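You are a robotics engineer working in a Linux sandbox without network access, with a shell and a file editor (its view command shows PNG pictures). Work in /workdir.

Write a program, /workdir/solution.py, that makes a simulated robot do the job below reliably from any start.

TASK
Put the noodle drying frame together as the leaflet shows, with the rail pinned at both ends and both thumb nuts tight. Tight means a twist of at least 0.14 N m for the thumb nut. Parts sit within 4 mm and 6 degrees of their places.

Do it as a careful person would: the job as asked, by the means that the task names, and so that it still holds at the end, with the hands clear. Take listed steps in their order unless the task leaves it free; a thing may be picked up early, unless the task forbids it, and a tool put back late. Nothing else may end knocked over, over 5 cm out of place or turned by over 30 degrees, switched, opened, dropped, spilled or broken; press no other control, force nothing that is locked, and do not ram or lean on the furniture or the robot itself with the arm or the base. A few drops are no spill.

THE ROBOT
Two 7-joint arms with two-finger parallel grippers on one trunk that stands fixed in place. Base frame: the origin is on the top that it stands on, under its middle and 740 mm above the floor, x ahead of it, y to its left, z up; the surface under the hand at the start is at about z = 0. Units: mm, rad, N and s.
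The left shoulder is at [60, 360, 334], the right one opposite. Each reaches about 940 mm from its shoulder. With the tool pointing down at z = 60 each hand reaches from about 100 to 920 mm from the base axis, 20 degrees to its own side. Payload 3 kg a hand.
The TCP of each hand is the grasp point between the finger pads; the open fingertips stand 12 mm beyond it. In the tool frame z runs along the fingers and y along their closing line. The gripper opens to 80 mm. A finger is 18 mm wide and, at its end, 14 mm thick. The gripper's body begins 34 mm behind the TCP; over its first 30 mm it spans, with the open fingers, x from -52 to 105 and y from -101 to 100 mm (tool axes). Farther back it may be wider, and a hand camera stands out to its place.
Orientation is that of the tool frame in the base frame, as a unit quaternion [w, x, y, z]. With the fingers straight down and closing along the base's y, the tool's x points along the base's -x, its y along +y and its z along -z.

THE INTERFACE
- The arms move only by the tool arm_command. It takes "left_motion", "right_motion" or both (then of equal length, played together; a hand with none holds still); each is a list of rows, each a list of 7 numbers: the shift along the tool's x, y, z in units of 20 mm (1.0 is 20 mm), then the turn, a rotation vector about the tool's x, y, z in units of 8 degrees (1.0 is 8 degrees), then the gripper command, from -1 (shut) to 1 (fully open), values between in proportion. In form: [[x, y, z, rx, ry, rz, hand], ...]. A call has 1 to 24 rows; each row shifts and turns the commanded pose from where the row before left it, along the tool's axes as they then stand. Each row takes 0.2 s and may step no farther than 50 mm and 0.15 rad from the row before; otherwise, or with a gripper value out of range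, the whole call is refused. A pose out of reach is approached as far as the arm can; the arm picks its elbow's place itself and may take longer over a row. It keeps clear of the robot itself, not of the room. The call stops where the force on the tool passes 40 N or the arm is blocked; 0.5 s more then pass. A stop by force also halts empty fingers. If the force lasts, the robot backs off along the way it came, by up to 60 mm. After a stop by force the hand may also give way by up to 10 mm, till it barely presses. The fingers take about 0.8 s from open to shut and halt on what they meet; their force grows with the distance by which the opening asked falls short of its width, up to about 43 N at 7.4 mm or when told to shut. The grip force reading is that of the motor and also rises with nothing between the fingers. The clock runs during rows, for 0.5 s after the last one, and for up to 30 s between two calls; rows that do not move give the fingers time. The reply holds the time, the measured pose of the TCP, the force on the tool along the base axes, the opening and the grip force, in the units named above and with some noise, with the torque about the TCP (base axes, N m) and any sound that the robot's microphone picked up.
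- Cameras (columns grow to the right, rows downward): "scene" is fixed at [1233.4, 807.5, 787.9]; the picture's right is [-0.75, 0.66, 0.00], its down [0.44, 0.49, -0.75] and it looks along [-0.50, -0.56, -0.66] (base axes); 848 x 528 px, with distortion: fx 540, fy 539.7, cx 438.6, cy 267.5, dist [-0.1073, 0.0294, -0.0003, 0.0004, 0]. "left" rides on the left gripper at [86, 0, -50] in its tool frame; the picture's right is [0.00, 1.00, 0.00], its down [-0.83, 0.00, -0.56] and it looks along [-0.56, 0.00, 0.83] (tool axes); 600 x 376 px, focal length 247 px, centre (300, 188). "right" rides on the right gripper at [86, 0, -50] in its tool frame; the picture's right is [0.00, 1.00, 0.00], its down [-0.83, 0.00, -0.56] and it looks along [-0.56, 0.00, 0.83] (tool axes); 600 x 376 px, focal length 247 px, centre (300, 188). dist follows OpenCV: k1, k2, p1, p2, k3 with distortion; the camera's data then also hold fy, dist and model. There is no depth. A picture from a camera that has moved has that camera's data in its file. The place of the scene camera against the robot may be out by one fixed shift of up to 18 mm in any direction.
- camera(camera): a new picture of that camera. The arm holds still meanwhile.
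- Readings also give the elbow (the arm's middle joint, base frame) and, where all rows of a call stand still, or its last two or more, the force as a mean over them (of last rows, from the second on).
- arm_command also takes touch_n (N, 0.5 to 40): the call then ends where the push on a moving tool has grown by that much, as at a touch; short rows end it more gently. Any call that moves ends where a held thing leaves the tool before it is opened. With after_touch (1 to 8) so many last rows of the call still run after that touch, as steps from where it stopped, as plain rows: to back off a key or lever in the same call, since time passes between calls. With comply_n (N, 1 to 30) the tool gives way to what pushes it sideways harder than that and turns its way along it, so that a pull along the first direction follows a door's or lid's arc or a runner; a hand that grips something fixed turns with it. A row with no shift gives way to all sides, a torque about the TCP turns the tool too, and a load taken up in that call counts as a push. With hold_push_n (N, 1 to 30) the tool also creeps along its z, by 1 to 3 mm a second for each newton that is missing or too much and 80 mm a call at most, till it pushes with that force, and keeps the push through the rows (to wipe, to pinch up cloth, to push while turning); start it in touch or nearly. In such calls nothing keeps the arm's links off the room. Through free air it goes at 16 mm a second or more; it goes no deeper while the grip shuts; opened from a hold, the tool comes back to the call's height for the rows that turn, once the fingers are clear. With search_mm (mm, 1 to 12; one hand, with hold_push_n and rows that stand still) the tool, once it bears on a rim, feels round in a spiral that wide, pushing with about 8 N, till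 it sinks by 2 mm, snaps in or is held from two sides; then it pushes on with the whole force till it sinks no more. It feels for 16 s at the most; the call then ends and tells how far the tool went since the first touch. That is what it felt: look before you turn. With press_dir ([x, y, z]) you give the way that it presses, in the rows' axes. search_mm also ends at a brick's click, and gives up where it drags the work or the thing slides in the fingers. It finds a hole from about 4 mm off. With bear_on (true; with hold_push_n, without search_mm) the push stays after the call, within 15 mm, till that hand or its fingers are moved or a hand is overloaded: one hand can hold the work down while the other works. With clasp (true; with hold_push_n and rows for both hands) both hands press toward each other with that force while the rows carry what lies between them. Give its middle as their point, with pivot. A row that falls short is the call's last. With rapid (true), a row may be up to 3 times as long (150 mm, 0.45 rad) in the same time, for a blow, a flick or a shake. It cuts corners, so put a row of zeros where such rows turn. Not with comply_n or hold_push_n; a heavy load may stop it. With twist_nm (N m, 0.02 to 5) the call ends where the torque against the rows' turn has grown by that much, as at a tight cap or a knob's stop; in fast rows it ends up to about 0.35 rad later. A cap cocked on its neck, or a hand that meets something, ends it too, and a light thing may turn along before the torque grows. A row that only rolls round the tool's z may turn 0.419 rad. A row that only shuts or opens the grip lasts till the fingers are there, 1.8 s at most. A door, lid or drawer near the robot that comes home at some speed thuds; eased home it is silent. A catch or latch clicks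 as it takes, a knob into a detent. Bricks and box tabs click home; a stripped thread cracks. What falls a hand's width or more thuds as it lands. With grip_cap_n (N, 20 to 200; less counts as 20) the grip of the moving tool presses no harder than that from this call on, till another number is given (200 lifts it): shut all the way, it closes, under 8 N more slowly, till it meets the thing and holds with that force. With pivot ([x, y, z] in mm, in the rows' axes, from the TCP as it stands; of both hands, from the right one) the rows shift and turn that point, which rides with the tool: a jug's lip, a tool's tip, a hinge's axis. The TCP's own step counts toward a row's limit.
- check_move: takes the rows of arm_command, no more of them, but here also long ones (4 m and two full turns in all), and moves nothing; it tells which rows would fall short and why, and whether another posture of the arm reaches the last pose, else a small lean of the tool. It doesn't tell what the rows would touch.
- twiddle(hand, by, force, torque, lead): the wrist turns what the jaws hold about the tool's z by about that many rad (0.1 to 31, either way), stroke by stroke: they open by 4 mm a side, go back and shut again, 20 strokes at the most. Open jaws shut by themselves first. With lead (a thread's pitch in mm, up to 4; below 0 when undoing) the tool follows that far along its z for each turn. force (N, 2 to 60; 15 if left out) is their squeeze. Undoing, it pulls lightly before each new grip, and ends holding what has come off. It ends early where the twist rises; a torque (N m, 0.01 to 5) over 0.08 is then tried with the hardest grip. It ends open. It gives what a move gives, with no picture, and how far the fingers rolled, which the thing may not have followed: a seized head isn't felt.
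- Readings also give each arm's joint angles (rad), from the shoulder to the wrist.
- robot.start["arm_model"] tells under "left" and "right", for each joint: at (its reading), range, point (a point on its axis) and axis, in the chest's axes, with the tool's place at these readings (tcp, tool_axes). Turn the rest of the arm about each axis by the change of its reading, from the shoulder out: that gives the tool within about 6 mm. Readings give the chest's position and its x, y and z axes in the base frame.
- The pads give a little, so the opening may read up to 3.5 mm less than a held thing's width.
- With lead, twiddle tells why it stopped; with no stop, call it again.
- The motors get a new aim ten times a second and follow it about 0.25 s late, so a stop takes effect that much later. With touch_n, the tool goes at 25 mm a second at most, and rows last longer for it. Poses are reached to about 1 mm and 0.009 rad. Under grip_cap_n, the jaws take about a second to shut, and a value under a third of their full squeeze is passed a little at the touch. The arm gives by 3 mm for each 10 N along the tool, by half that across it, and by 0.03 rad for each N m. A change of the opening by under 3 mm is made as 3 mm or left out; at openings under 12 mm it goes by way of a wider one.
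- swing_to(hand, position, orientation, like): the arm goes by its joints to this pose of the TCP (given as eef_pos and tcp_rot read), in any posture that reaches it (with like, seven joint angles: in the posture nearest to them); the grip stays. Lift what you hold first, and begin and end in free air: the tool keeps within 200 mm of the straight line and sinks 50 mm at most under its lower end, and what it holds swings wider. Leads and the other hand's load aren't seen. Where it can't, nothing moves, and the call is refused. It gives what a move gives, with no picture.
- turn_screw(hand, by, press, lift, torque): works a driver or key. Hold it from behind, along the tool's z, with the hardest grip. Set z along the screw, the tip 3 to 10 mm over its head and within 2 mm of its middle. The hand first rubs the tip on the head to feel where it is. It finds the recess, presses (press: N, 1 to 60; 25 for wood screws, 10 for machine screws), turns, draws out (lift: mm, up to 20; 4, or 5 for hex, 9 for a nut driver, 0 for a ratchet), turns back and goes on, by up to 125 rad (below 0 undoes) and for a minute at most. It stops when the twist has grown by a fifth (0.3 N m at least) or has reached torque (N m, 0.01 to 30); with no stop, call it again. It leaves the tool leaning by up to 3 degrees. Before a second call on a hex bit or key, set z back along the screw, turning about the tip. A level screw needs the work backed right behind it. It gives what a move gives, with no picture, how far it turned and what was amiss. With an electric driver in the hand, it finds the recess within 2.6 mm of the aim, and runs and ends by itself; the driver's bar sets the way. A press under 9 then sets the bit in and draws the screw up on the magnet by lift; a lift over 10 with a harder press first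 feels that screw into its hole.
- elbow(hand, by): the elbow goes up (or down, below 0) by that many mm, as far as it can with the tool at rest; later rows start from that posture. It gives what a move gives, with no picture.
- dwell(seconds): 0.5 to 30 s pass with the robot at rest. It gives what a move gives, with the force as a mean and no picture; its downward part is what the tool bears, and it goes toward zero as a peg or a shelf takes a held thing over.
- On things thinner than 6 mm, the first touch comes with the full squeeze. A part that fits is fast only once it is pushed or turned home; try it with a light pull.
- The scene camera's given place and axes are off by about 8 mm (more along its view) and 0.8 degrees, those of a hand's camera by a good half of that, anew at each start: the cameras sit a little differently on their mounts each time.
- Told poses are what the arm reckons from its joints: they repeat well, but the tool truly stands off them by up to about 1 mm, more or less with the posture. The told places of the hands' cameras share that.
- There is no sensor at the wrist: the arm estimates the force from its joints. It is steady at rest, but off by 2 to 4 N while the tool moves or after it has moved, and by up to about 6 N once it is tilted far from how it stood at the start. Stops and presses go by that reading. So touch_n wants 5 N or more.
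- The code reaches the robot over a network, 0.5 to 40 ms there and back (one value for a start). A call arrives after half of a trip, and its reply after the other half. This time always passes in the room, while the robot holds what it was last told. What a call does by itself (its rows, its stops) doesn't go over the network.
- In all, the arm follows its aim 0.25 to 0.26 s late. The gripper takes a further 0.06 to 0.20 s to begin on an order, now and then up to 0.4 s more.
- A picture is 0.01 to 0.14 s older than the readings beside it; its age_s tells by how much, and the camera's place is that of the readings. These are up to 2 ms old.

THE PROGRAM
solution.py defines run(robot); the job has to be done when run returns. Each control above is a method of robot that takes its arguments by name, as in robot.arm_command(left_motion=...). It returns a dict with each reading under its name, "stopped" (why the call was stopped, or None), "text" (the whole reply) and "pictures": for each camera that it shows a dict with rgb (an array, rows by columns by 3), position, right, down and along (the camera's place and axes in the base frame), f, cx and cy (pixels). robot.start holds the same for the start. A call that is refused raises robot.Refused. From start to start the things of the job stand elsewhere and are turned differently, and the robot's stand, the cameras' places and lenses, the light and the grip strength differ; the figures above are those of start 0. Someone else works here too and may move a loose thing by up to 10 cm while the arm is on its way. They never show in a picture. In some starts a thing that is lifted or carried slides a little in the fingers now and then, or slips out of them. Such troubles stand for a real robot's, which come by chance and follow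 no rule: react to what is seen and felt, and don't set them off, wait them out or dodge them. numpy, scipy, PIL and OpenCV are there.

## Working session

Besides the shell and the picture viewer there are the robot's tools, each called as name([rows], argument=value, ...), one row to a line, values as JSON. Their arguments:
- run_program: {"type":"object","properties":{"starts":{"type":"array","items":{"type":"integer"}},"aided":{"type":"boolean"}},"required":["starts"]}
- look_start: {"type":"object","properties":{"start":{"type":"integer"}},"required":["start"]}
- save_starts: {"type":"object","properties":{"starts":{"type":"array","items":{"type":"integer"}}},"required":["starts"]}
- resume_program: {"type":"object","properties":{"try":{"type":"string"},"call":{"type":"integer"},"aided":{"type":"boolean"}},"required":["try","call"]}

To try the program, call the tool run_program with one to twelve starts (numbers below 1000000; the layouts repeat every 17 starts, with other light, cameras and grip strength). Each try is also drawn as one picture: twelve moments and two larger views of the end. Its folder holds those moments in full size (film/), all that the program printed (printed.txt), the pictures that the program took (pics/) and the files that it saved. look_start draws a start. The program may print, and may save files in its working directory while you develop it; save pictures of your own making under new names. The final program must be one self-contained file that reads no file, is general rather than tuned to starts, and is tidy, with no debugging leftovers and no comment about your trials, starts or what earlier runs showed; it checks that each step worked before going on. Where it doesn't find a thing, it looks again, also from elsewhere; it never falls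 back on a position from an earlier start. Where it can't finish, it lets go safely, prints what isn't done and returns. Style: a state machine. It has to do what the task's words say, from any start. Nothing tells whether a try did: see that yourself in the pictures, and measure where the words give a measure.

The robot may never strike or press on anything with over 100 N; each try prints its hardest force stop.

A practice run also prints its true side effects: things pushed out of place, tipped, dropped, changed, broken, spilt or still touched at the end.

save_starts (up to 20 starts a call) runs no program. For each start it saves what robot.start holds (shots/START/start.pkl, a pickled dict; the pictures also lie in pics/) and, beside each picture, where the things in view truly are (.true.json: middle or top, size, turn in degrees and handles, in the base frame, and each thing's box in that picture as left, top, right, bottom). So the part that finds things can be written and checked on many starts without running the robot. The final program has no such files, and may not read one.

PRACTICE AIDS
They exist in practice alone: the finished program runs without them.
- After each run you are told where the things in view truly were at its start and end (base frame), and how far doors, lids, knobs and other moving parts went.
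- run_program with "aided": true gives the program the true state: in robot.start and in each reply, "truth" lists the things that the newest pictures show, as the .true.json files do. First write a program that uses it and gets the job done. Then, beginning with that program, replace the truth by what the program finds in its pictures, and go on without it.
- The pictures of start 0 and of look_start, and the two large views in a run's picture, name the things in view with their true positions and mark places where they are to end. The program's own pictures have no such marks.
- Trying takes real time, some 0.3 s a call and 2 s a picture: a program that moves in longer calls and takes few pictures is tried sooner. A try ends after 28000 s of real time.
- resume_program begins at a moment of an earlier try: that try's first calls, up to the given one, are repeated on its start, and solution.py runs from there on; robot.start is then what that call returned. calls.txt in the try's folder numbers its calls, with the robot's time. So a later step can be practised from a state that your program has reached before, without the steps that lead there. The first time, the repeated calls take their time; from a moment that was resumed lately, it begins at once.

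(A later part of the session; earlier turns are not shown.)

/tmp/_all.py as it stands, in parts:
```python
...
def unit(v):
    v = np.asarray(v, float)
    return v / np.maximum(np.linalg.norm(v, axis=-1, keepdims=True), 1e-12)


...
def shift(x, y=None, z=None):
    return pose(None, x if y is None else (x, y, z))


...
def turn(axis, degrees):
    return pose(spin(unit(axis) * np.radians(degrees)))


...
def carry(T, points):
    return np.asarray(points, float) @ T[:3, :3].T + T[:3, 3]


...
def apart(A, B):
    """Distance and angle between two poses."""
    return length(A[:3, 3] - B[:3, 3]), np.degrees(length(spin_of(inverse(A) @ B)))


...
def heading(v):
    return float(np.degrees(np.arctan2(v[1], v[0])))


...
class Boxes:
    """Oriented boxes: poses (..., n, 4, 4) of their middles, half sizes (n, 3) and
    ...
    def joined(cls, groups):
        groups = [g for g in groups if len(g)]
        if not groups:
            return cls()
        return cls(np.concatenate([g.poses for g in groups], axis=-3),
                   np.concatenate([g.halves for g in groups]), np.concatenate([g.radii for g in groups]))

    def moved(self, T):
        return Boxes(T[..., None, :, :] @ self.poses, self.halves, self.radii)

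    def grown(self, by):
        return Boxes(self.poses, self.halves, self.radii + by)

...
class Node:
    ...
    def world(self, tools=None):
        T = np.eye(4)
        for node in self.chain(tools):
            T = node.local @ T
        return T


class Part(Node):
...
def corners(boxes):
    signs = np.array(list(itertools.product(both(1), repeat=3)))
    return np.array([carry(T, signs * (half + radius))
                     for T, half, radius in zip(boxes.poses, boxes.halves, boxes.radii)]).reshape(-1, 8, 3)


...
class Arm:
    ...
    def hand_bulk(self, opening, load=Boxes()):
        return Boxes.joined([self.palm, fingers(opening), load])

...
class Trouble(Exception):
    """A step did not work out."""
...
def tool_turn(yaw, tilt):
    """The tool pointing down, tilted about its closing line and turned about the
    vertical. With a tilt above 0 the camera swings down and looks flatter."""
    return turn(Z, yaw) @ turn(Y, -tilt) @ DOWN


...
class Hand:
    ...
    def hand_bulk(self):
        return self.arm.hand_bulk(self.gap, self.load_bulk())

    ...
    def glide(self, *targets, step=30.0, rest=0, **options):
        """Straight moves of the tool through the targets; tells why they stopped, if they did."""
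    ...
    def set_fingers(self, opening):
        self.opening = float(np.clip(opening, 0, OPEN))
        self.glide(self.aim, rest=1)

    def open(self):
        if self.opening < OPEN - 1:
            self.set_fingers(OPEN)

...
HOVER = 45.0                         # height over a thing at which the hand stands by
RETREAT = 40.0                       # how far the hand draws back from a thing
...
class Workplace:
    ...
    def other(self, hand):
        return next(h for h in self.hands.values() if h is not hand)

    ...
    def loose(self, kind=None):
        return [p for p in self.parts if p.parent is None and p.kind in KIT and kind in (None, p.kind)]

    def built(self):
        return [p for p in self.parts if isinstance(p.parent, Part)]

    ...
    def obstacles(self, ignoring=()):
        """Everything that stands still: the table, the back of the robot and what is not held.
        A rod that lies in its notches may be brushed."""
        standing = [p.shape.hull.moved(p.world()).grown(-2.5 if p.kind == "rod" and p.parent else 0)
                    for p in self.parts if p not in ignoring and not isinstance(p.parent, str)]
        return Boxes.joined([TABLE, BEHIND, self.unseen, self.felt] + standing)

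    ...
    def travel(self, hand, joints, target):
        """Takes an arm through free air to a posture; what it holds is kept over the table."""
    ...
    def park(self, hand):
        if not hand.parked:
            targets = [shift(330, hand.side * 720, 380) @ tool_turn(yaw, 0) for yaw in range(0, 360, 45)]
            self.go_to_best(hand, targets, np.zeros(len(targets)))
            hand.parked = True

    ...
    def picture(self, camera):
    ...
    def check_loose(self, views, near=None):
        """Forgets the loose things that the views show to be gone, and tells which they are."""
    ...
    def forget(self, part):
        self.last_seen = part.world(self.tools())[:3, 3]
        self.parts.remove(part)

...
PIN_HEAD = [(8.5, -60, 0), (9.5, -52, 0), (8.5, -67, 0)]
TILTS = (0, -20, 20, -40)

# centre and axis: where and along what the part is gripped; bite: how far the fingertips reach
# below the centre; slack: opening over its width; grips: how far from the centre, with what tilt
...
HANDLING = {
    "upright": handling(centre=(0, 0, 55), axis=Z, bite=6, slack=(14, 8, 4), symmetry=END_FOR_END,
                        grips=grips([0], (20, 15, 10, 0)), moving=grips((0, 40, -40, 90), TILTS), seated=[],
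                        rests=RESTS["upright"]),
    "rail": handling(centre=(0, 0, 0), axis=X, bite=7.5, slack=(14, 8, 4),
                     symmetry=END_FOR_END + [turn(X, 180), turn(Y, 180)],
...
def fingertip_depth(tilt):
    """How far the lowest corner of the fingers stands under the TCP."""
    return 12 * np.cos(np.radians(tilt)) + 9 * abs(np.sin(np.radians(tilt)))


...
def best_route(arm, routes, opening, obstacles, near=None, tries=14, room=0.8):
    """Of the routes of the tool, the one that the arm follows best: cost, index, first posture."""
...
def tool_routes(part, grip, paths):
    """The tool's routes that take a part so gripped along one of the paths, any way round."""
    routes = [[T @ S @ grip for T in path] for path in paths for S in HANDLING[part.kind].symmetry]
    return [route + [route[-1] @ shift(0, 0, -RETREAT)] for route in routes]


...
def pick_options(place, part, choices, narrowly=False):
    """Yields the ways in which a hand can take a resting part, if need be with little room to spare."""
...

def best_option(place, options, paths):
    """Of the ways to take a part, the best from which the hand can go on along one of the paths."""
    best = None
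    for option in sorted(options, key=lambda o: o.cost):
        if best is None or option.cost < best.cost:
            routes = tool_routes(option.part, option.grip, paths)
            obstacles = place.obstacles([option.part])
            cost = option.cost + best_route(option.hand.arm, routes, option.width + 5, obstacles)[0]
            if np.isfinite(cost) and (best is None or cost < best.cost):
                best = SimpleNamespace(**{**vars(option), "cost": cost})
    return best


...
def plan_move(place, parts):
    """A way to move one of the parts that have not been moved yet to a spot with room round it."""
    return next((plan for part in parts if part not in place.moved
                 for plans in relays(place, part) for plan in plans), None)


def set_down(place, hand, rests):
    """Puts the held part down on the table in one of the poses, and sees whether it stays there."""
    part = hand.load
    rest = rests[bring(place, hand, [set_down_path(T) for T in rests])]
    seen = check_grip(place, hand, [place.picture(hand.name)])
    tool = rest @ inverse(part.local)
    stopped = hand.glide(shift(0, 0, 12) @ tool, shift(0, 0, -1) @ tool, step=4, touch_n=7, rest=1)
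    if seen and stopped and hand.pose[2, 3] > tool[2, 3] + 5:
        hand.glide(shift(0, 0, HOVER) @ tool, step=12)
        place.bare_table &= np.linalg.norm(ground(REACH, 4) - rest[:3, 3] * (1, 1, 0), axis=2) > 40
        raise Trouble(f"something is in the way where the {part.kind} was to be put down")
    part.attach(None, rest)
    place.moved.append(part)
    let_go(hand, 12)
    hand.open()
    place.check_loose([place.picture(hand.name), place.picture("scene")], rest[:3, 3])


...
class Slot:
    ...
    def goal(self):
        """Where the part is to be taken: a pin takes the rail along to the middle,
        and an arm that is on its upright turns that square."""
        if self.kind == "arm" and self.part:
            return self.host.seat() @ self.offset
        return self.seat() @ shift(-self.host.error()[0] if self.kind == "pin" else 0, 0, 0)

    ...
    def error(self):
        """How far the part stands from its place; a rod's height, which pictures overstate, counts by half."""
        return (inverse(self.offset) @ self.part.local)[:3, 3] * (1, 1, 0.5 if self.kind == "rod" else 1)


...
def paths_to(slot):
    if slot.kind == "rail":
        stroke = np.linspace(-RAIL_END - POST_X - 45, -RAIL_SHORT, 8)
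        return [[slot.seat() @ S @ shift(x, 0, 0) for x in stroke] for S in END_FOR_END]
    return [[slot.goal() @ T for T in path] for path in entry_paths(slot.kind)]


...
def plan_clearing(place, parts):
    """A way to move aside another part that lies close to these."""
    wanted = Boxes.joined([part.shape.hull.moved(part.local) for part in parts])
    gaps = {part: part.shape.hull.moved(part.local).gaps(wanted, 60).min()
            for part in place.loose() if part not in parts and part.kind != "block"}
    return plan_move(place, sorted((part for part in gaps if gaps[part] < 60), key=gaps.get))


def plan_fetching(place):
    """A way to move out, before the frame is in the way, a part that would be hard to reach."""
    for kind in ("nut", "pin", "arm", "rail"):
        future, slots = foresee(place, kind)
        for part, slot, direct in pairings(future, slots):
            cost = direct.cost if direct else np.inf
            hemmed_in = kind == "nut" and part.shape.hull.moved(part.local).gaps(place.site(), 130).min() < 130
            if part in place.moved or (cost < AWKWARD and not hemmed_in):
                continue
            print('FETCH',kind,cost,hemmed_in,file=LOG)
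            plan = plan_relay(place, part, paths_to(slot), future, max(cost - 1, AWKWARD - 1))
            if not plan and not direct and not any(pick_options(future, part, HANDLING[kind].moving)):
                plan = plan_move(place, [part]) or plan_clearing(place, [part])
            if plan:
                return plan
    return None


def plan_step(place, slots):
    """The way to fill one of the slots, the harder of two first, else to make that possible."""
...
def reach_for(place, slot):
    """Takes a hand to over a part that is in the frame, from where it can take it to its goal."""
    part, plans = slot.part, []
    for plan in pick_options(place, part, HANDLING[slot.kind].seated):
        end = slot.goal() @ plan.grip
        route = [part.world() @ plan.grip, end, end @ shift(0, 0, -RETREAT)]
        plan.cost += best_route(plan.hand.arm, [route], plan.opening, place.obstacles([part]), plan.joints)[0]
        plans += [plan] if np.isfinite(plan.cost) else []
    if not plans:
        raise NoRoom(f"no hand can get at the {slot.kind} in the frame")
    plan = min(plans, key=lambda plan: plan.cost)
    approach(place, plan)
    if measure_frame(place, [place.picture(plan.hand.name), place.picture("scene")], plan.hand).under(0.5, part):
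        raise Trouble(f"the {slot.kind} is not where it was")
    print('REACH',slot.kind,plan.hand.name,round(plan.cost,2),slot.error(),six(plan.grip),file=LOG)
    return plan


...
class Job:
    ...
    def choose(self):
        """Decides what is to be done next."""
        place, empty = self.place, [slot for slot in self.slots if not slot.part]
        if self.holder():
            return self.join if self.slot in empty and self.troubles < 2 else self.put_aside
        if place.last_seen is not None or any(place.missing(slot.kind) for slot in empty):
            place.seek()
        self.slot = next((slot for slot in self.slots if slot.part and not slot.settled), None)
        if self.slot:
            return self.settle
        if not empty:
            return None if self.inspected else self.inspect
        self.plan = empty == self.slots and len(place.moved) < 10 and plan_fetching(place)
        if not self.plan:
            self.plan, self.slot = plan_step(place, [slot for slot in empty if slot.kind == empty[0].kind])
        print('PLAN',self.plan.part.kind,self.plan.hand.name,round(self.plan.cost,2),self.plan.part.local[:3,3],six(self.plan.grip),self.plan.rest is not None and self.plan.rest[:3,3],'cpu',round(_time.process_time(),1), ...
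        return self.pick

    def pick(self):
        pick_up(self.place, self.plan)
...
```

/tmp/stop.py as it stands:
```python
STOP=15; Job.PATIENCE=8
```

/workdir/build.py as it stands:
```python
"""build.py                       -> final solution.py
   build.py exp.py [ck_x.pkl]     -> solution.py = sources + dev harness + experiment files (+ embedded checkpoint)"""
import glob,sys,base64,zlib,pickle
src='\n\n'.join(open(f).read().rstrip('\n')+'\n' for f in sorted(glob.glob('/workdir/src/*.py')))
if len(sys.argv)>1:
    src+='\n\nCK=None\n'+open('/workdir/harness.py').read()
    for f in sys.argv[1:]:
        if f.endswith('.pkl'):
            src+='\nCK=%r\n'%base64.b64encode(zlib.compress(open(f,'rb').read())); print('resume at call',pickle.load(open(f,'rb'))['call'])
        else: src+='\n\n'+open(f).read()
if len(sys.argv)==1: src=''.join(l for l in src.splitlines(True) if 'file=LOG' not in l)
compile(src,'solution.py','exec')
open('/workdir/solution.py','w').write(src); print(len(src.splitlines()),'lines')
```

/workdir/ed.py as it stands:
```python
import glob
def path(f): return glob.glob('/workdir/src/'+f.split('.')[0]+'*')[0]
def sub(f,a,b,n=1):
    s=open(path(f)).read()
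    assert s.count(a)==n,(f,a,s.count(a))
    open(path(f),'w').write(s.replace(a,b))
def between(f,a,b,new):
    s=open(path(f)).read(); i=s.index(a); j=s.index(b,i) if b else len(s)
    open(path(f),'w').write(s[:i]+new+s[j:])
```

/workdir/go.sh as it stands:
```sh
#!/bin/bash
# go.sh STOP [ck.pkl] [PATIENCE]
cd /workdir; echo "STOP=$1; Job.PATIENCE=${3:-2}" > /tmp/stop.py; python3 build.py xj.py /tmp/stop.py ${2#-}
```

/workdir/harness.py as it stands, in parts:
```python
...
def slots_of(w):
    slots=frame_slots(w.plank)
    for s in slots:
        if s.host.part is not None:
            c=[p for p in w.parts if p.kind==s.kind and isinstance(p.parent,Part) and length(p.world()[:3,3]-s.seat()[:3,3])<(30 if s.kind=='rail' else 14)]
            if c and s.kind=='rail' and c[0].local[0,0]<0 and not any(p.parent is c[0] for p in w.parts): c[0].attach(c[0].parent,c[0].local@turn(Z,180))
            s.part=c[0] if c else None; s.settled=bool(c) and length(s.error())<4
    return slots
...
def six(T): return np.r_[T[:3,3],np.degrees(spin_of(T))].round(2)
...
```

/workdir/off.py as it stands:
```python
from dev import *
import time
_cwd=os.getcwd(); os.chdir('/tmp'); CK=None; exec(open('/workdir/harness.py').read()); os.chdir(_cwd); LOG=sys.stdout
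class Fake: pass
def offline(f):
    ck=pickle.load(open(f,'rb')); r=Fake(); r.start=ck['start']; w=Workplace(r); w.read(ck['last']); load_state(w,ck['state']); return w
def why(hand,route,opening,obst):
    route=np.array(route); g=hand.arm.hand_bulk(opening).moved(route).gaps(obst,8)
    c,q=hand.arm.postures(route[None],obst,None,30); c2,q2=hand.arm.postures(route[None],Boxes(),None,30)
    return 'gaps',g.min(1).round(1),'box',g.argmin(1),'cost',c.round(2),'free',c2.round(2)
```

```bash
cd /workdir && cat > t_.py <<'E'
from off import *
for run in ('039_start90','039_start91','039_start94'):
    w=offline(f'runs/{run}/ck_15.pkl'); slots=slots_of(w)
    for s in slots[-6:]:
        out=[]
        for name,ch in (('seated',HANDLING['rod'].seated),('grips',HANDLING['rod'].grips)):
            n=0;m=0
            for plan in pick_options(w,s.part,ch):
                n+=1
                end=s.goal()@plan.grip
                c=best_route(plan.hand.arm,[[s.part.world()@plan.grip,end,end@shift(0,0,-RETREAT)]],plan.opening,w.obstacles([s.part]),plan.joints)[0]
                m+=np.isfinite(c)
            out.append((name,n,int(m)))
        print(run,s.part.world()[:3,3].round(),s.error().round(1),out)
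E
python3 t_.py; N=$(grep -n "no rod can be" runs/039_start90/log.txt | head -1 | cut -d: -f1); sed -n "$((N-12)),$((N+45))p" runs/039_start90/log.txt | cut -c1-200 | grep -v "swing\|= v"
```

```text
039_start90 [683. 157. 218.] [-1.2 -0.   0.4] [('seated', 9, 9), ('grips', 28, 28)]
039_start90 [653. 150. 218.] [-0.6  0.4  0.4] [('seated', 10, 10), ('grips', 29, 29)]
039_start90 [624. 144. 218.] [0.6 0.2 0.3] [('seated', 11, 10), ('grips', 31, 30)]
039_start90 [563. 128. 218.] [-0.  -0.3  0.6] [('seated', 10, 10), ('grips', 33, 32)]
039_start90 [533. 121. 219.] [-0.  -0.1  0.9] [('seated', 9, 9), ('grips', 35, 34)]
039_start90 [504. 114. 219.] [-0.  -0.1  0.7] [('seated', 9, 9), ('grips', 34, 34)]
039_start91 [734. 175. 216.] [ 0.1  0.5 -0.6] [('seated', 8, 8), ('grips', 25, 24)]
039_start91 [705. 171. 218.] [ 0.  -0.1  0.2] [('seated', 8, 8), ('grips', 26, 26)]
039_start91 [674. 167. 218.] [-0.   0.7  0.4] [('seated', 9, 1), ('grips', 28, 1)]
039_start91 [610. 159. 218.] [-0.1  1.1  0.2] [('seated', 8, 8), ('grips', 27, 27)]
039_start91 [581. 155. 220.] [-0.   0.1  1. ] [('seated', 9, 9), ('grips', 28, 28)]
039_start91 [552. 152. 221.] [-0.  -0.4  1.5] [('seated', 10, 10), ('grips', 29, 29)]
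039_start94 [752. 157. 218.] [-0.  -0.2  0.1] [('seated', 8, 8), ('grips', 24, 24)]
039_start94 [722. 156. 218.] [ 0.  -0.2  0.2] [('seated', 8, 8), ('grips', 28, 28)]
039_start94 [691. 155. 218.] [-0.   0.6  0.2] [('seated', 8, 0), ('grips', 29, 1)]
039_start94 [627. 153. 218.] [-0.   0.4  0.4] [('seated', 9, 9), ('grips', 29, 29)]
039_start94 [598. 152. 218.] [-0.   0.2  0.5] [('seated', 10, 10), ('grips', 30, 30)]
039_start94 [568. 151. 219.] [-0.   0.3  0.8] [('seated', 10, 10), ('grips', 29, 28)]
#672 camera right
  grip rod 1.0 96
#673 t=1281.4 arm_c r [516.1, -346.8, 13.7] F[0.4, -0.9, 0.6] gap 10.8 {'touch_n': 7, 'rows': 14} 
#674 t=1282.5 arm_c r [516.1, -346.8, 13.7] F[0.4, -1.0, 0.4] gap 23.8 {'rows': 2} 
#675 t=1284.0 arm_c r [515.9, -346.8, 53.2] F[1.2, -1.4, -0.6] gap 23.8 {'rows': 5} 
#676 t=1285.5 arm_c r [516.0, -346.8, 53.1] F[1.2, -1.2, -0.4] gap 80.1 {'rows': 2} 
#677 camera right
#678 camera scene
STATE choose
TROUBLE no rod can be taken to its place
STATE recover
#679 t=1312.3 dwell r [516.0, -346.8, 53.1] F[1.3, -1.4, -0.6] gap 80.1 {'seconds': 1} 
#680 t=1314.6 arm_c r [515.7, -346.7, 92.9] F[0.4, -1.9, -0.7] gap 80.1 {'touch_n': 20, 'rows': 5} 
STATE inspect
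#684 camera right
#687 camera right
#688 camera scene
  fit plank 0.99/127 upright 0.94/53,0.96/46 rail 0.92/131 arm 0.87/257,0.90/198 rod 0.94/298,0.94/319,0.96/285,0.95/290,0.94/334 pin 0.87/11 nut 0.79/18,0.89/20
  skew [np.float64(-0.18), np.float64(-0.3), np.float64(-0.45), np.float64(-0.28)]
  inspect rod [-2.36  0.81  0.97 -0.   -0.09 -0.03] 0.94 280 [0.97 1.  ]
  inspect rod [ 0.62  0.56  0.81 -0.   -0.1  -0.16] 0.95 276 [0.97 1.  ]
  inspect rod [ 0.28  0.71  0.92  0.   -0.02  0.02] 0.96 275 [0.97 0.97]
  inspect rod [-0.87  0.58  0.97  0.    0.02  0.01] 0.94 300 [0.97 0.99]
  inspect rod [-0.73  0.02  0.84  0.   -0.13  0.02] 0.94 314 [0.96 1.  ]
  inspect nut [-0.03 -0.02  0.4  -0.    0.    0.  ] 0.89 18 [0.93 0.66]
  inspect nut [ 0.01 -0.02  0.44  0.01  0.01  0.  ] 0.79 15 [0.97 0.59]
  inspect arm [ 0.05  0.21 -0.13  0.19  0.63  0.02] 0.87 225 [0.93 0.75]
  inspect arm [-0.    0.13 -0.04  0.13  0.48 -0.28] 0.9 177 [0.93 0.73]
  inspect pin [-0.02 -0.06 -0.01  0.18  0.01  0.  ] 0.87 10 [0.9  0.67]
  inspect pin [ 0.03  0.   -0.01  0.01  0.03 -0.  ] 0.94 3 [0.61 0.21]
ASTRAY rail [-3.41 -0.2  -0.82]
ASTRAY rod [-2.36  0.81  0.49]
STATE choose
STATE settle
  SWING from [-0.714, -0.333, -0.192, 2.297, -0.068, 1.175, -0.869] like [-0.63 -0.09 -0.05  2.31  0.44  1.21 -0.44] to [449. 584. 278.] got [-0.567, -0.091, -0.106, 2.311, 0.429, 1.213, -0.428]
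#696 camera left
#697 camera scene
  fit plank 0.97/192 upright 0.90/24,0.93/89 rail 0.93/89 arm 0.79/200,0.89/45 rod 0.90/127,0.88/142,0.92/148,0.87/137,0.81/94 pin 0.96/32 nut 0.86/7,0.87/78
```

```bash
cd /workdir && cat > t_.py <<'E'
from off import *
w=offline(f'runs/039_start90/ck_14.pkl'); slots=slots_of(w)
s=[s for s in slots if not s.part][0]
print(s.offset[:3,3],[ (six(p.local).tolist()) for p in w.built() if p.kind in('rod','arm','rail')])
part=w.loose('rod')[0]
opts=list(pick_options(w,part,HANDLING['rod'].grips)); print(len(opts))
ob=w.obstacles([part])
for o in opts[:6]:
    for r in tool_routes(part,o.grip,paths_to(s)):
        print(o.hand.name,why(o.hand,r,o.width+5,ob))
E
python3 t_.py; grep -n -e "^PLAN rod" -e "CHECKPOINT 1" runs/039_start90/log.txt | cut -c1-200
```

```text
[  0.   92.  216.7] [[-3.47, -0.36, 97.12, -0.34, -0.13, -0.01], [0.06, 0.15, 170.27, -0.1, 0.07, 0.02], [-0.02, -0.01, 170.0, -0.04, -0.05, -0.38], [-0.0, 65.29, 215.41, -0.0, 0.33, -0.09], [-0.0, -62.1, 218.29, 0.0, 0.36, 0.06], [-0.06, -32.38, 218.71, 0.0, 0.39, 0.19], [-0.02, 33.39, 215.93, 0.0, -0.59, 0.21], [-0.03, -92.62, 217.96, -0.0, 0.04, 0.02]]
24
right ('gaps', array([8. , 8. , 6.2, 0.7, 0.7, 0.7, 8. ]), 'box', array([0, 0, 6, 6, 6, 6, 0]), 'cost', array([0.19]), 'free', array([0.]))
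right ('gaps', array([8. , 8. , 6.2, 0.7, 0.7, 0.7, 8. ]), 'box', array([0, 0, 9, 9, 9, 9, 0]), 'cost', array([inf]), 'free', array([0.72]))
right ('gaps', array([8. , 8. , 6.2, 0.7, 0.7, 0.7, 8. ]), 'box', array([0, 0, 6, 6, 6, 6, 0]), 'cost', array([0.2]), 'free', array([0.]))
right ('gaps', array([8. , 8. , 6.2, 0.7, 0.7, 0.7, 8. ]), 'box', array([0, 0, 9, 9, 9, 9, 0]), 'cost', array([inf]), 'free', array([0.67]))
right ('gaps', array([8. , 8. , 6.2, 0.7, 0.7, 0.7, 8. ]), 'box', array([0, 0, 9, 9, 9, 9, 0]), 'cost', array([inf]), 'free', array([0.82]))
right ('gaps', array([8. , 8. , 6.2, 0.7, 0.7, 0.7, 8. ]), 'box', array([0, 0, 6, 6, 6, 6, 0]), 'cost', array([0.21]), 'free', array([0.]))
right ('gaps', array([8. , 8. , 6.2, 0.7, 0.7, 0.7, 8. ]), 'box', array([0, 0, 9, 9, 9, 9, 0]), 'cost', array([inf]), 'free', array([0.69]))
right ('gaps', array([8. , 8. , 6.2, 0.7, 0.7, 0.7, 8. ]), 'box', array([0, 0, 6, 6, 6, 6, 0]), 'cost', array([0.18]), 'free', array([0.]))
right ('gaps', array([8. , 8. , 6.3, 0.7, 0.7, 0.7, 8. ]), 'box', array([0, 0, 6, 6, 6, 6, 0]), 'cost', array([0.19]), 'free', array([0.]))
right ('gaps', array([8. , 8. , 6.3, 0.7, 0.7, 0.7, 8. ]), 'box', array([0, 0, 9, 9, 9, 9, 0]), 'cost', array([inf]), 'free', array([0.38]))
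right ('gaps', array([8. , 8. , 6.3, 0.7, 0.7, 0.7, 8. ]), 'box', array([0, 0, 6, 6, 6, 6, 0]), 'cost', array([0.18]), 'free', array([0.]))
right ('gaps', array([8. , 8. , 6.3, 0.7, 0.7, 0.7, 8. ]), 'box', array([0, 0, 9, 9, 9, 9, 0]), 'cost', array([inf]), 'free', array([0.39]))
right ('gaps', array([8. , 8. , 6.3, 0.7, 0.7, 0.7, 8. ]), 'box', array([0, 0, 9, 9, 9, 9, 0]), 'cost', array([inf]), 'free', array([0.37]))
right ('gaps', array([8. , 8. , 6.3, 0.7, 0.7, 0.7, 8. ]), 'box', array([0, 0, 6, 6, 6, 6, 0]), 'cost', array([0.17]), 'free', array([0.]))
right ('gaps', array([8. , 8. , 6.3, 0.7, 0.7, 0.7, 8. ]), 'box', array([0, 0, 9, 9, 9, 9, 0]), 'cost', array([inf]), 'free', array([0.38]))
right ('gaps', array([8. , 8. , 6.3, 0.7, 0.7, 0.7, 8. ]), 'box', array([0, 0, 6, 6, 6, 6, 0]), 'cost', array([0.2]), 'free', array([0.]))
right ('gaps', array([8. , 8. , 6.3, 0.7, 0.7, 0.7, 8. ]), 'box', array([0, 0, 6, 6, 6, 6, 0]), 'cost', array([0.22]), 'free', array([0.01]))
right ('gaps', array([8. , 8. , 6.3, 0.7, 0.7, 0.7, 8. ]), 'box', array([0, 0, 9, 9, 9, 9, 0]), 'cost', array([inf]), 'free', array([1.06]))
right ('gaps', array([8. , 8. , 6.3, 0.7, 0.7, 0.7, 8. ]), 'box', array([0, 0, 6, 6, 6, 6, 0]), 'cost', array([0.17]), 'free', array([0.01]))
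right ('gaps', array([8. , 8. , 6.3, 0.7, 0.7, 0.7, 8. ]), 'box', array([0, 0, 9, 9, 9, 9, 0]), 'cost', array([inf]), 'free', array([1.13]))
right ('gaps', array([8. , 8. , 6.3, 0.7, 0.7, 0.7, 8. ]), 'box', array([0, 0, 9, 9, 9, 9, 0]), 'cost', array([inf]), 'free', array([1.13]))
right ('gaps', array([8. , 8. , 6.3, 0.7, 0.7, 0.7, 8. ]), 'box', array([0, 0, 6, 6, 6, 6, 0]), 'cost', array([0.23]), 'free', array([0.01]))
right ('gaps', array([8. , 8. , 6.3, 0.7, 0.7, 0.7, 8. ]), 'box', array([0, 0, 9, 9, 9, 9, 0]), 'cost', array([inf]), 'free', array([1.25]))
right ('gaps', array([8. , 8. , 6.3, 0.7, 0.7, 0.7, 8. ]), 'box', array([0, 0, 6, 6, 6, 6, 0]), 'cost', array([0.2]), 'free', array([0.01]))
1014:PLAN rod left 0.65 [ 670.02 -184.33   16.04] [  -0.      0.      9.42   -0.   -165.01    0.  ] False cpu 222.0
1057:CHECKPOINT 10 call 561 cpu 223.0
1058:PLAN rod right 0.13 [ 652.25 -268.96   16.03] [ -0.     0.     7.5  180.     0.     0.01] False cpu 230.9
1108:CHECKPOINT 11 call 588 cpu 232.5
1109:PLAN rod right 0.21 [ 661.05 -225.46   16.04] [ -0.     0.     7.5  180.     0.     0.01] False cpu 238.8
1152:CHECKPOINT 12 call 612 cpu 240.1
1153:PLAN rod right 0.31 [ 644.29 -308.05   16.05] [ -0.    0.    7.5  -0.  180.   -0. ] False cpu 244.6
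1196:CHECKPOINT 13 call 636 cpu 245.7
1197:PLAN rod right 0.93 [ 687.14 -101.73   16.07] [  0.    -0.     9.42   0.   165.01   0.  ] False cpu 249.1
1239:CHECKPOINT 14 call 659 cpu 250.6
1240:PLAN rod right 0.16 [ 679.59 -143.19   16.05] [   0.     -0.      7.5     0.   -179.99   -0.  ] [ 516. -346.    6.] cpu 273.7
1398:PLAN rod right 0.37 [ 516. -346.    6.] [  0.    0.    8.5   0.  180.    0. ] False cpu 308.2
1442:CHECKPOINT 15 call 760 cpu 309.4
```

```bash
cd /workdir && rm -rf /tmp/src_039 && cp -r src /tmp/src_039 && cat > e_.py <<'E'
from ed import *
sub('g_','''        A rod that lies in its notches may be brushed."""
        standing = [p.shape.hull.moved(p.world()).grown(-2.5 if p.kind == "rod" and p.parent else 0)
                    for p in self.parts if p not in ignoring and not isinstance(p.parent, str)]
''','''        A rod that lies in its notches counts as being in their middle, and may be brushed."""
        standing = [p.shape.hull.moved(p.parent.world() @ p.anchor).grown(-2.5) if p.kind == "rod" and p.parent
                    else p.shape.hull.moved(p.world())
                    for p in self.parts if p not in ignoring and not isinstance(p.parent, str)]
''')
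sub('i_','''best_route(plan.hand.arm, [route], plan.opening, place.obstacles([part]), plan.joints)[0]''',
 '''best_route(plan.hand.arm, [route], plan.width + 5, place.obstacles([part]), plan.joints)[0]''')
sub('i_','''    """A way to move aside another part that lies close to these."""''','''    """A way to move aside another part that lies close to these, else to push them apart."""''')
sub('i_','''    return plan_move(place, sorted((part for part in gaps if gaps[part] < 60), key=gaps.get))
''','''    close = sorted((part for part in gaps if gaps[part] < 60), key=gaps.get)
    return plan_move(place, close) or plan_shove(place, parts, close)
''')
sub('i_','''not any(pick_options(future, part, HANDLING[kind].moving)):''','''not can_be_gripped(future, part):''')
sub('h_','''def best_option(place, options, paths):''','''def can_be_gripped(place, part):
    return any(pick_options(place, part, HANDLING[part.kind].moving))


def best_option(place, options, paths):''')
sub('h_','''def set_down(place, hand, rests):''','''def shoves(place, part):
    """Yields the ways in which shut fingers can push a loose part some way over the table."""
    hull, middle = part.shape.hull, carry(part.local, part.shape.middle())
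    others = Boxes.joined([p.shape.hull.moved(p.world()) for p in place.parts if p is not part])
    for yaw in heading(part.local[:3, np.abs(part.local[2, :3]).argmin()]) + np.arange(0, 360, 90):
        way = turn(Z, yaw)[:3, 0]
        strokes = np.array([shift(s * way) for s in np.linspace(0, SHOVE, 6)])
        gaps, end = hull.moved(strokes @ part.local).gaps(others, 3).min(1), (middle + SHOVE * way)[:2]
        if gaps.min() < gaps[0] - 3 or min(*(end - place.table_top[:, 0]), *(place.table_top[:, 1] - end)) < 80:
            continue
        behind = middle + (((corners(hull.moved(part.local)) - middle) @ way).min() - 15) * way
        for hand, tilt, round_about in itertools.product(place.hands.values(), TILTS, (0, 180)):
            tool = shift(*behind[:2], 2.5 + fingertip_depth(tilt)) @ tool_turn(yaw + round_about, tilt)
            route = [shift(0, 0, HOVER + 25) @ tool, shift(0, 0, 25) @ tool, *(strokes @ tool)]
            if hand.arm.hand_bulk(0).moved(np.array(route[:3])).gaps(hull.moved(part.local)).min() > 2:
                cost, _, joints = best_route(hand.arm, [route], 0, place.obstacles([part]), hand.joints)
                if np.isfinite(cost):
                    yield SimpleNamespace(cost=cost + abs(tilt) / 40, hand=hand, part=part, joints=joints, grip=None,
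                                          route=route, rest=strokes[-1] @ part.local)


def plan_shove(place, parts, close):
    """A way to push one of the parts that no fingers fit round, or one that is close to it, till they do."""
    future, stuck = copy.copy(place), [part for part in parts if not can_be_gripped(place, part)]
    for part in (part for part in stuck + close if stuck and part.kind != "rod"):
        for plan in sorted(shoves(place, part), key=lambda plan: plan.cost):
            pushed = Part(part.kind, plan.rest)
            future.parts = [pushed if p is part else p for p in place.parts]
            if any(can_be_gripped(future, pushed if p is part else p) for p in stuck):
                return plan
    return None


def shove(place, plan):
    """Pushes a part as planned; it then has to be found again."""
    hand = plan.hand
    place.park(place.other(hand))
    hand.open()
    place.travel(hand, plan.joints, plan.route[0])
    if place.check_loose([place.picture(hand.name), place.picture("scene")], plan.part.local[:3, 3]):
        raise Trouble("something has been moved")
    hand.set_fingers(0)
    hand.glide(*plan.route[1:], step=5, touch_n=15, rest=1)
    back = shift(-8 * unit((plan.rest - plan.part.local)[:3, 3])) @ hand.aim
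    hand.glide(back, shift(0, 0, HOVER + 25) @ back, step=12)
    hand.open()
    plan.part.local = plan.rest
    place.forget(plan.part)


def set_down(place, hand, rests):''')
sub('h_','''TILTS = (0, -20, 20, -40)
''','''TILTS = (0, -20, 20, -40)
SHOVE = 75.0                                        # how far a part that is hemmed in is pushed
''')
sub('j_','''        print('PLAN',self.plan.part.kind,self.plan.hand.name,round(self.plan.cost,2),self.plan.part.local[:3,3],six(self.plan.grip),''','''        print('PLAN',self.plan.part.kind,self.plan.hand.name,round(self.plan.cost,2),self.plan.part.local[:3,3],self.plan.grip is not None and six(self.plan.grip),''')
sub('j_','''        return self.pick

''','''        return self.push if self.plan.grip is None else self.pick

    def push(self):
        shove(self.place, self.plan)
        return self.choose

''')
E
python3 e_.py && python3 build.py >/dev/null; cat dev.py | head -20; cat > t_.py <<'E'
from off import *
w=offline(f'runs/039_start87/ck_01.pkl'); slots=slots_of(w)
t=time.time()
plan,slot=plan_step(w,[s for s in slots if not s.part and s.kind=='upright'])
print(time.time()-t,plan.part.kind,plan.hand.name,plan.cost,plan.part.local[:3,3],plan.rest[:3,3],[r[:3,3].round() for r in plan.route],six(plan.route[2]))
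for p in shoves(w,plan.part): print(p.cost,p.rest[:3,3],six(p.route[2]))
w=offline(f'runs/039_start90/ck_14.pkl'); slots=slots_of(w)
plan,slot=plan_step(w,[s for s in slots if not s.part]); print(plan.cost,plan.rest)
for run in ('039_start91','039_start94'):
    w=offline(f'runs/{run}/ck_15.pkl'); slots=slots_of(w)
    for s in slots[-6:]:
        out=[]
        for plan in pick_options(w,s.part,HANDLING['rod'].seated):
            end=s.goal()@plan.grip
            c=best_route(plan.hand.arm,[[s.part.world()@plan.grip,end,end@shift(0,0,-RETREAT)]],plan.width+5,w.obstacles([s.part]),plan.joints)[0]
            out.append((round(plan.opening,1),round(c+plan.cost,1)))
        print(run,s.part.world()[:3,3].round(),s.error().round(1),min(out,key=lambda o:o[1]),len(out))
E
python3 t_.py
```

```text
import glob,os,pickle,json,sys
LOG=sys.stdout
_src=''.join(open(f).read()+'\n\n' for f in sorted(glob.glob('/workdir/src/*.py')))
open('/tmp/_all.py','w').write(_src)
exec(compile(_src,'/tmp/_all.py','exec'))
np.set_printoptions(precision=2,suppress=True,linewidth=170)
def pk(f): return pickle.load(open(f,'rb'))['pic']
def load(i): return pickle.load(open(f'/workdir/shots/{i}/start.pkl','rb'))
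def truth(i):
    d={}
    for c in ('scene','left','right'):
        for t in json.load(open(f'/workdir/shots/{i}/pics/000_{c}.true.json'))['things']:
            d[(t['name'],tuple(t['centre']))]=t
    return [d[k] for k in sorted(d)]
def draw(view,parts,sc=2,crop=None):
    im=cv2.resize(view.rgb,None,fx=sc,fy=sc,interpolation=cv2.INTER_CUBIC)
    for p in parts:
        m=view.match(p,parts,1.5)
        px=view.project(carry(p.world(view.tools),m.points))
        for q,e in zip(px,m.errors):
1.6574697494506836 upright left 0.6908922518715865 [840.06 474.37   8.02] [765.08 472.84   8.02] [array([880., 475.,  87.]), array([880., 475.,  42.]), array([880., 475.,  17.]), array([865., 475.,  17.]), array([850., 475.,  17.]), array([835., 474.,  17.]), array([820., 474.,  17.]), array([805., 474.,  17.])] [880.05 475.19  16.85  -1.63 159.99   0.29]
1.6280196720034203 [765.08 472.84   8.02] [ 880.05  475.19   16.85 -177.06   -1.81  -31.22]
0.6913872306716146 [765.08 472.84   8.02] [880.05 475.19  16.85  -1.63 159.99   0.29]
0.34187080107987367 None
039_start91 [734. 175. 216.] [ 0.1  0.5 -0.6] (17.0, np.float64(1.1)) 8
039_start91 [705. 171. 218.] [ 0.  -0.1  0.2] (17.0, np.float64(1.1)) 8
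039_start91 [674. 167. 218.] [-0.   0.7  0.4] (24.0, np.float64(0.1)) 9
039_start91 [610. 159. 218.] [-0.1  1.1  0.2] (17.0, np.float64(1.1)) 9
039_start91 [581. 155. 220.] [-0.   0.1  1. ] (17.0, np.float64(1.1)) 9
039_start91 [552. 152. 221.] [-0.  -0.4  1.5] (17.0, np.float64(1.2)) 10
039_start94 [752. 157. 218.] [-0.  -0.2  0.1] (17.0, np.float64(1.1)) 8
039_start94 [722. 156. 218.] [ 0.  -0.2  0.2] (17.0, np.float64(1.1)) 8
039_start94 [691. 155. 218.] [-0.   0.6  0.2] (24.0, np.float64(0.1)) 8
039_start94 [627. 153. 218.] [-0.   0.4  0.4] (17.0, np.float64(1.1)) 9
039_start94 [598. 152. 218.] [-0.   0.2  0.5] (17.0, np.float64(1.1)) 10
039_start94 [568. 151. 219.] [-0.   0.3  0.8] (24.0, np.float64(0.7)) 10
```

```bash
cd /workdir && cat > e_.py <<'E'
from ed import *
sub('g_','p.anchor).grown(-2.5)','p.anchor).grown(-1.5)')
E
python3 e_.py && python3 t_.py | tail -13 && ./go.sh 3 runs/039_start87/ck_01.pkl 3
```

```text
0.34187080107987367 None
039_start91 [734. 175. 216.] [ 0.1  0.5 -0.6] (17.0, np.float64(1.1)) 8
039_start91 [705. 171. 218.] [ 0.  -0.1  0.2] (17.0, np.float64(1.1)) 8
039_start91 [674. 167. 218.] [-0.   0.7  0.4] (17.0, np.float64(1.1)) 9
039_start91 [610. 159. 218.] [-0.1  1.1  0.2] (17.0, np.float64(1.1)) 9
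039_start91 [581. 155. 220.] [-0.   0.1  1. ] (17.0, np.float64(1.1)) 9
039_start91 [552. 152. 221.] [-0.  -0.4  1.5] (17.0, np.float64(1.2)) 10
039_start94 [752. 157. 218.] [-0.  -0.2  0.1] (17.0, np.float64(1.1)) 8
039_start94 [722. 156. 218.] [ 0.  -0.2  0.2] (17.0, np.float64(1.1)) 8
039_start94 [691. 155. 218.] [-0.   0.6  0.2] (17.0, np.float64(1.1)) 8
039_start94 [627. 153. 218.] [-0.   0.4  0.4] (17.0, np.float64(1.1)) 9
039_start94 [598. 152. 218.] [-0.   0.2  0.5] (17.0, np.float64(1.1)) 10
039_start94 [568. 151. 219.] [-0.   0.3  0.8] (17.0, np.float64(1.1)) 9
resume at call 169
2828 lines
```

resume_program(try="039_start87", call=169, aided=true)

```text
start 87: the program ran to its end; ended at 500 s after 151 calls; force stops 0; side effects: none; picture: runs/040_start87/film.png
truly, at the start (base frame, mm): frame plank middle [645.0, 156.0, 14.0], turned 82.0 degrees; frame upright middle [691.0, 377.0, 8.0], turned 0.0 degrees; notched arm middle [739.0, 521.0, 11.0], turned -87.0 degrees; locking pin middle [817.0, 202.0, 26.0], turned 90.0 degrees; frame upright middle [690.0, 448.0, 8.0], turned 3.0 degrees; notched arm middle [617.0, 631.0, 11.0], turned 87.0 degrees; locking pin middle [850.0, 311.0, 24.0], turned 171.0 degrees; frame rail middle [762.0, 149.0, 10.0], turned 87.0 degrees; drying rod middle [691.0, -308.0, 16.0], turned 175.0 degrees; drying rod middle [694.0, -268.0, 16.0], turned 175.0 degrees; drying rod middle [699.0, -224.0, 16.0], turned 175.0 degrees; drying rod middle [703.0, -183.0, 16.0], turned 175.0 degrees; drying rod middle [707.0, -141.0, 16.0], turned 175.0 degrees; drying rod middle [711.0, -99.0, 16.0], turned 175.0 degrees; thumb nut middle [747.0, -43.0, 8.0], turned -110.0 degrees; thumb nut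 middle [833.0, 67.0, 8.0], turned -143.0 degrees
truly, at the end (base frame, mm): frame plank middle [645.0, 155.0, 14.0], turned 82.0 degrees; frame upright middle [631.0, 42.0, 118.0], turned -98.0 degrees; notched arm middle [625.0, 553.0, 11.0], turned -90.0 degrees; locking pin middle [817.0, 202.0, 26.0], turned 90.0 degrees; frame upright middle [660.0, 270.0, 118.0], turned -97.0 degrees; notched arm middle [617.0, 631.0, 11.0], turned 87.0 degrees; locking pin middle [850.0, 311.0, 24.0], turned 171.0 degrees; frame rail middle [645.0, 156.0, 97.0], turned 83.0 degrees; drying rod middle [691.0, -308.0, 16.0], turned 175.0 degrees; drying rod middle [694.0, -268.0, 16.0], turned 175.0 degrees; drying rod middle [699.0, -224.0, 16.0], turned 175.0 degrees; drying rod middle [703.0, -183.0, 16.0], turned 175.0 degrees; drying rod middle [707.0, -141.0, 16.0], turned 175.0 degrees; drying rod middle [711.0, -99.0, 16.0], turned 175.0 degrees; thumb nut middle [479.0, -202.0, 8.0], turned -111.0 degrees
Not done: pin, pin, arm, arm, nut, nut, rod, rod, rod, rod, rod, rod
```

```bash
cd /workdir && grep -v "= v\|swing" runs/040_start87/log.txt | head -60 | cut -c1-220
```

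```text
STATE choose
PLAN upright left 0.69 [840.06 474.37   8.02] False [765.08 472.84   8.02] cpu 2.3
STATE push
#172 camera left
#173 camera scene
#174 t=332.9 arm_c l [879.8, 475.3, 87.6] F[1.0, -0.7, -1.8] gap 0.0 {'rows': 2} 
#175 t=338.2 arm_c l [842.6, 475.1, 17.9] F[2.1, -2.4, -1.7] gap 0.0 {'touch_n': 15, 'rows': 24} 
#176 t=340.9 arm_c l [805.1, 473.3, 17.6] F[1.9, -1.8, -2.9] gap 0.0 {'touch_n': 15, 'rows': 11} 
#177 t=342.9 arm_c l [813.4, 473.7, 88.0] F[0.7, -1.0, -2.8] gap 0.0 {'rows': 7} 
#178 t=344.6 arm_c l [813.4, 473.6, 87.8] F[0.7, -1.0, -2.7] gap 79.8 {'rows': 2} 
STATE choose
#181 camera left
#183 camera left
#184 camera scene
  hole left 1 [0. 0. 1.] 336 0.19
SEEK 765.0779311470658 472.8393103502906 [('nut', [480.0, -202.0, 0.0, 0.0, 0.0, 0.0], 0.96), ('upright', [769.4, 473.37, 8.01, 126.71, 1.25, -126.71], 0.94)] []
PLAN arm left 0.08 [738.87 522.13  -0.04] [   0.    -47.     15.   -127.28 -127.28   -0.  ] [624. 554.   0.] cpu 17.1
STATE pick
#187 camera left
#188 camera scene
#189 t=369.1 arm_c l [785.5, 524.2, 59.8] F[-0.1, -2.4, -0.4] gap 42.0 {'rows': 4} 
#190 t=371.8 arm_c l [786.0, 524.2, 15.7] F[-1.2, -1.7, -1.6] gap 42.0 {'touch_n': 15, 'rows': 11} 
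#191 t=373.1 arm_c l [785.8, 524.2, 15.2] F[0.7, -2.6, -2.4] gap 27.7 {'rows': 2} 
#192 t=374.6 arm_c l [786.1, 524.2, 70.3] F[0.0, -1.5, -5.7] gap 27.7 {'rows': 4} 
STATE relay
#195 camera left
  grip arm 0.9 148
#196 t=380.4 arm_c l [671.3, 553.4, 14.6] F[0.1, -1.6, 0.8] gap 27.7 {'touch_n': 7, 'rows': 14} 
#197 t=381.5 arm_c l [670.7, 554.2, 13.2] F[-0.2, 0.1, -1.8] gap 39.7 {'rows': 2} 
#198 t=383.0 arm_c l [671.3, 553.6, 53.3] F[-0.4, -1.7, -3.3] gap 39.7 {'rows': 5} 
#199 t=384.4 arm_c l [671.7, 553.4, 53.3] F[-0.3, -1.1, -2.8] gap 79.8 {'rows': 2} 
#200 camera left
#201 camera scene
STATE choose
PLAN upright left 0.07 [769.4  473.37   8.01] [ -8.84   0.    55.   147.45  -0.   103.24] False cpu 18.6
STATE pick
#203 camera left
#204 camera scene
#205 t=388.6 arm_c l [714.7, 471.9, 62.6] F[0.4, -1.8, 0.0] gap 59.6 {'rows': 4} 
#206 t=391.4 arm_c l [715.4, 471.6, 17.6] F[0.6, -1.0, -2.6] gap 59.6 {'touch_n': 15, 'rows': 11} 
#207 t=393.0 arm_c l [715.2, 471.6, 17.4] F[0.6, -0.9, -2.4] gap 45.8 {'rows': 2} 
#208 t=394.3 arm_c l [714.8, 471.3, 72.5] F[0.2, -1.4, -4.0] gap 45.8 {'rows': 4} 
STATE join
#209 camera left
  grip upright 1.0 91
#214 camera left
  grip upright 0.94 85
  fit upright 0.94/90
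  aim inhand [-48.37   0.    27.41  -0.27 109.93   0.25] host [644.54 155.89   0.     0.     0.    82.86]
#215 t=401.6 arm_c l [672.9, 263.8, 115.2] F[2.4, -2.0, -0.2] gap 45.8 {'rows': 8} 
  over [-4.1 -4.  32.7] [ 2.4 -2.  -0.2]
#216 t=406.9 arm_c l [661.6, 278.5, 101.7] F[2.9, -2.9, 0.2] gap 45.8 {'touch_n': 12, 'rows': 24} 
#217 t=407.8 arm_c l [661.6, 278.5, 98.8] F[2.0, -2.5, 0.8] gap 45.8 {'touch_n': 12, 'rows': 2} 
entered upright False [-1.5 -1.6 16. ] [ 2.  -2.5  0.8]
#218 t=409.3 arm_c l [661.5, 278.6, 83.7] F[0.1, -0.9, 4.8] gap 45.8 {'touch_n': 10, 'rows': 5} 
home [-1.4 -1.3  0.9] [ 0.1 -0.9  4.8]
#219 t=410.9 arm_c l [661.5, 278.5, 83.6] F[1.1, -1.4, 0.7] gap 55.6 {'rows': 2} 
#220 t=412.4 arm_c l [665.6, 315.9, 95.5] F[1.0, -3.5, 1.0] gap 55.6 {'rows': 5} 
#221 t=413.8 arm_c l [665.6, 316.0, 95.8] F[0.9, -3.1, 0.4] gap 79.8 {'rows': 2} 
#222 camera left
```

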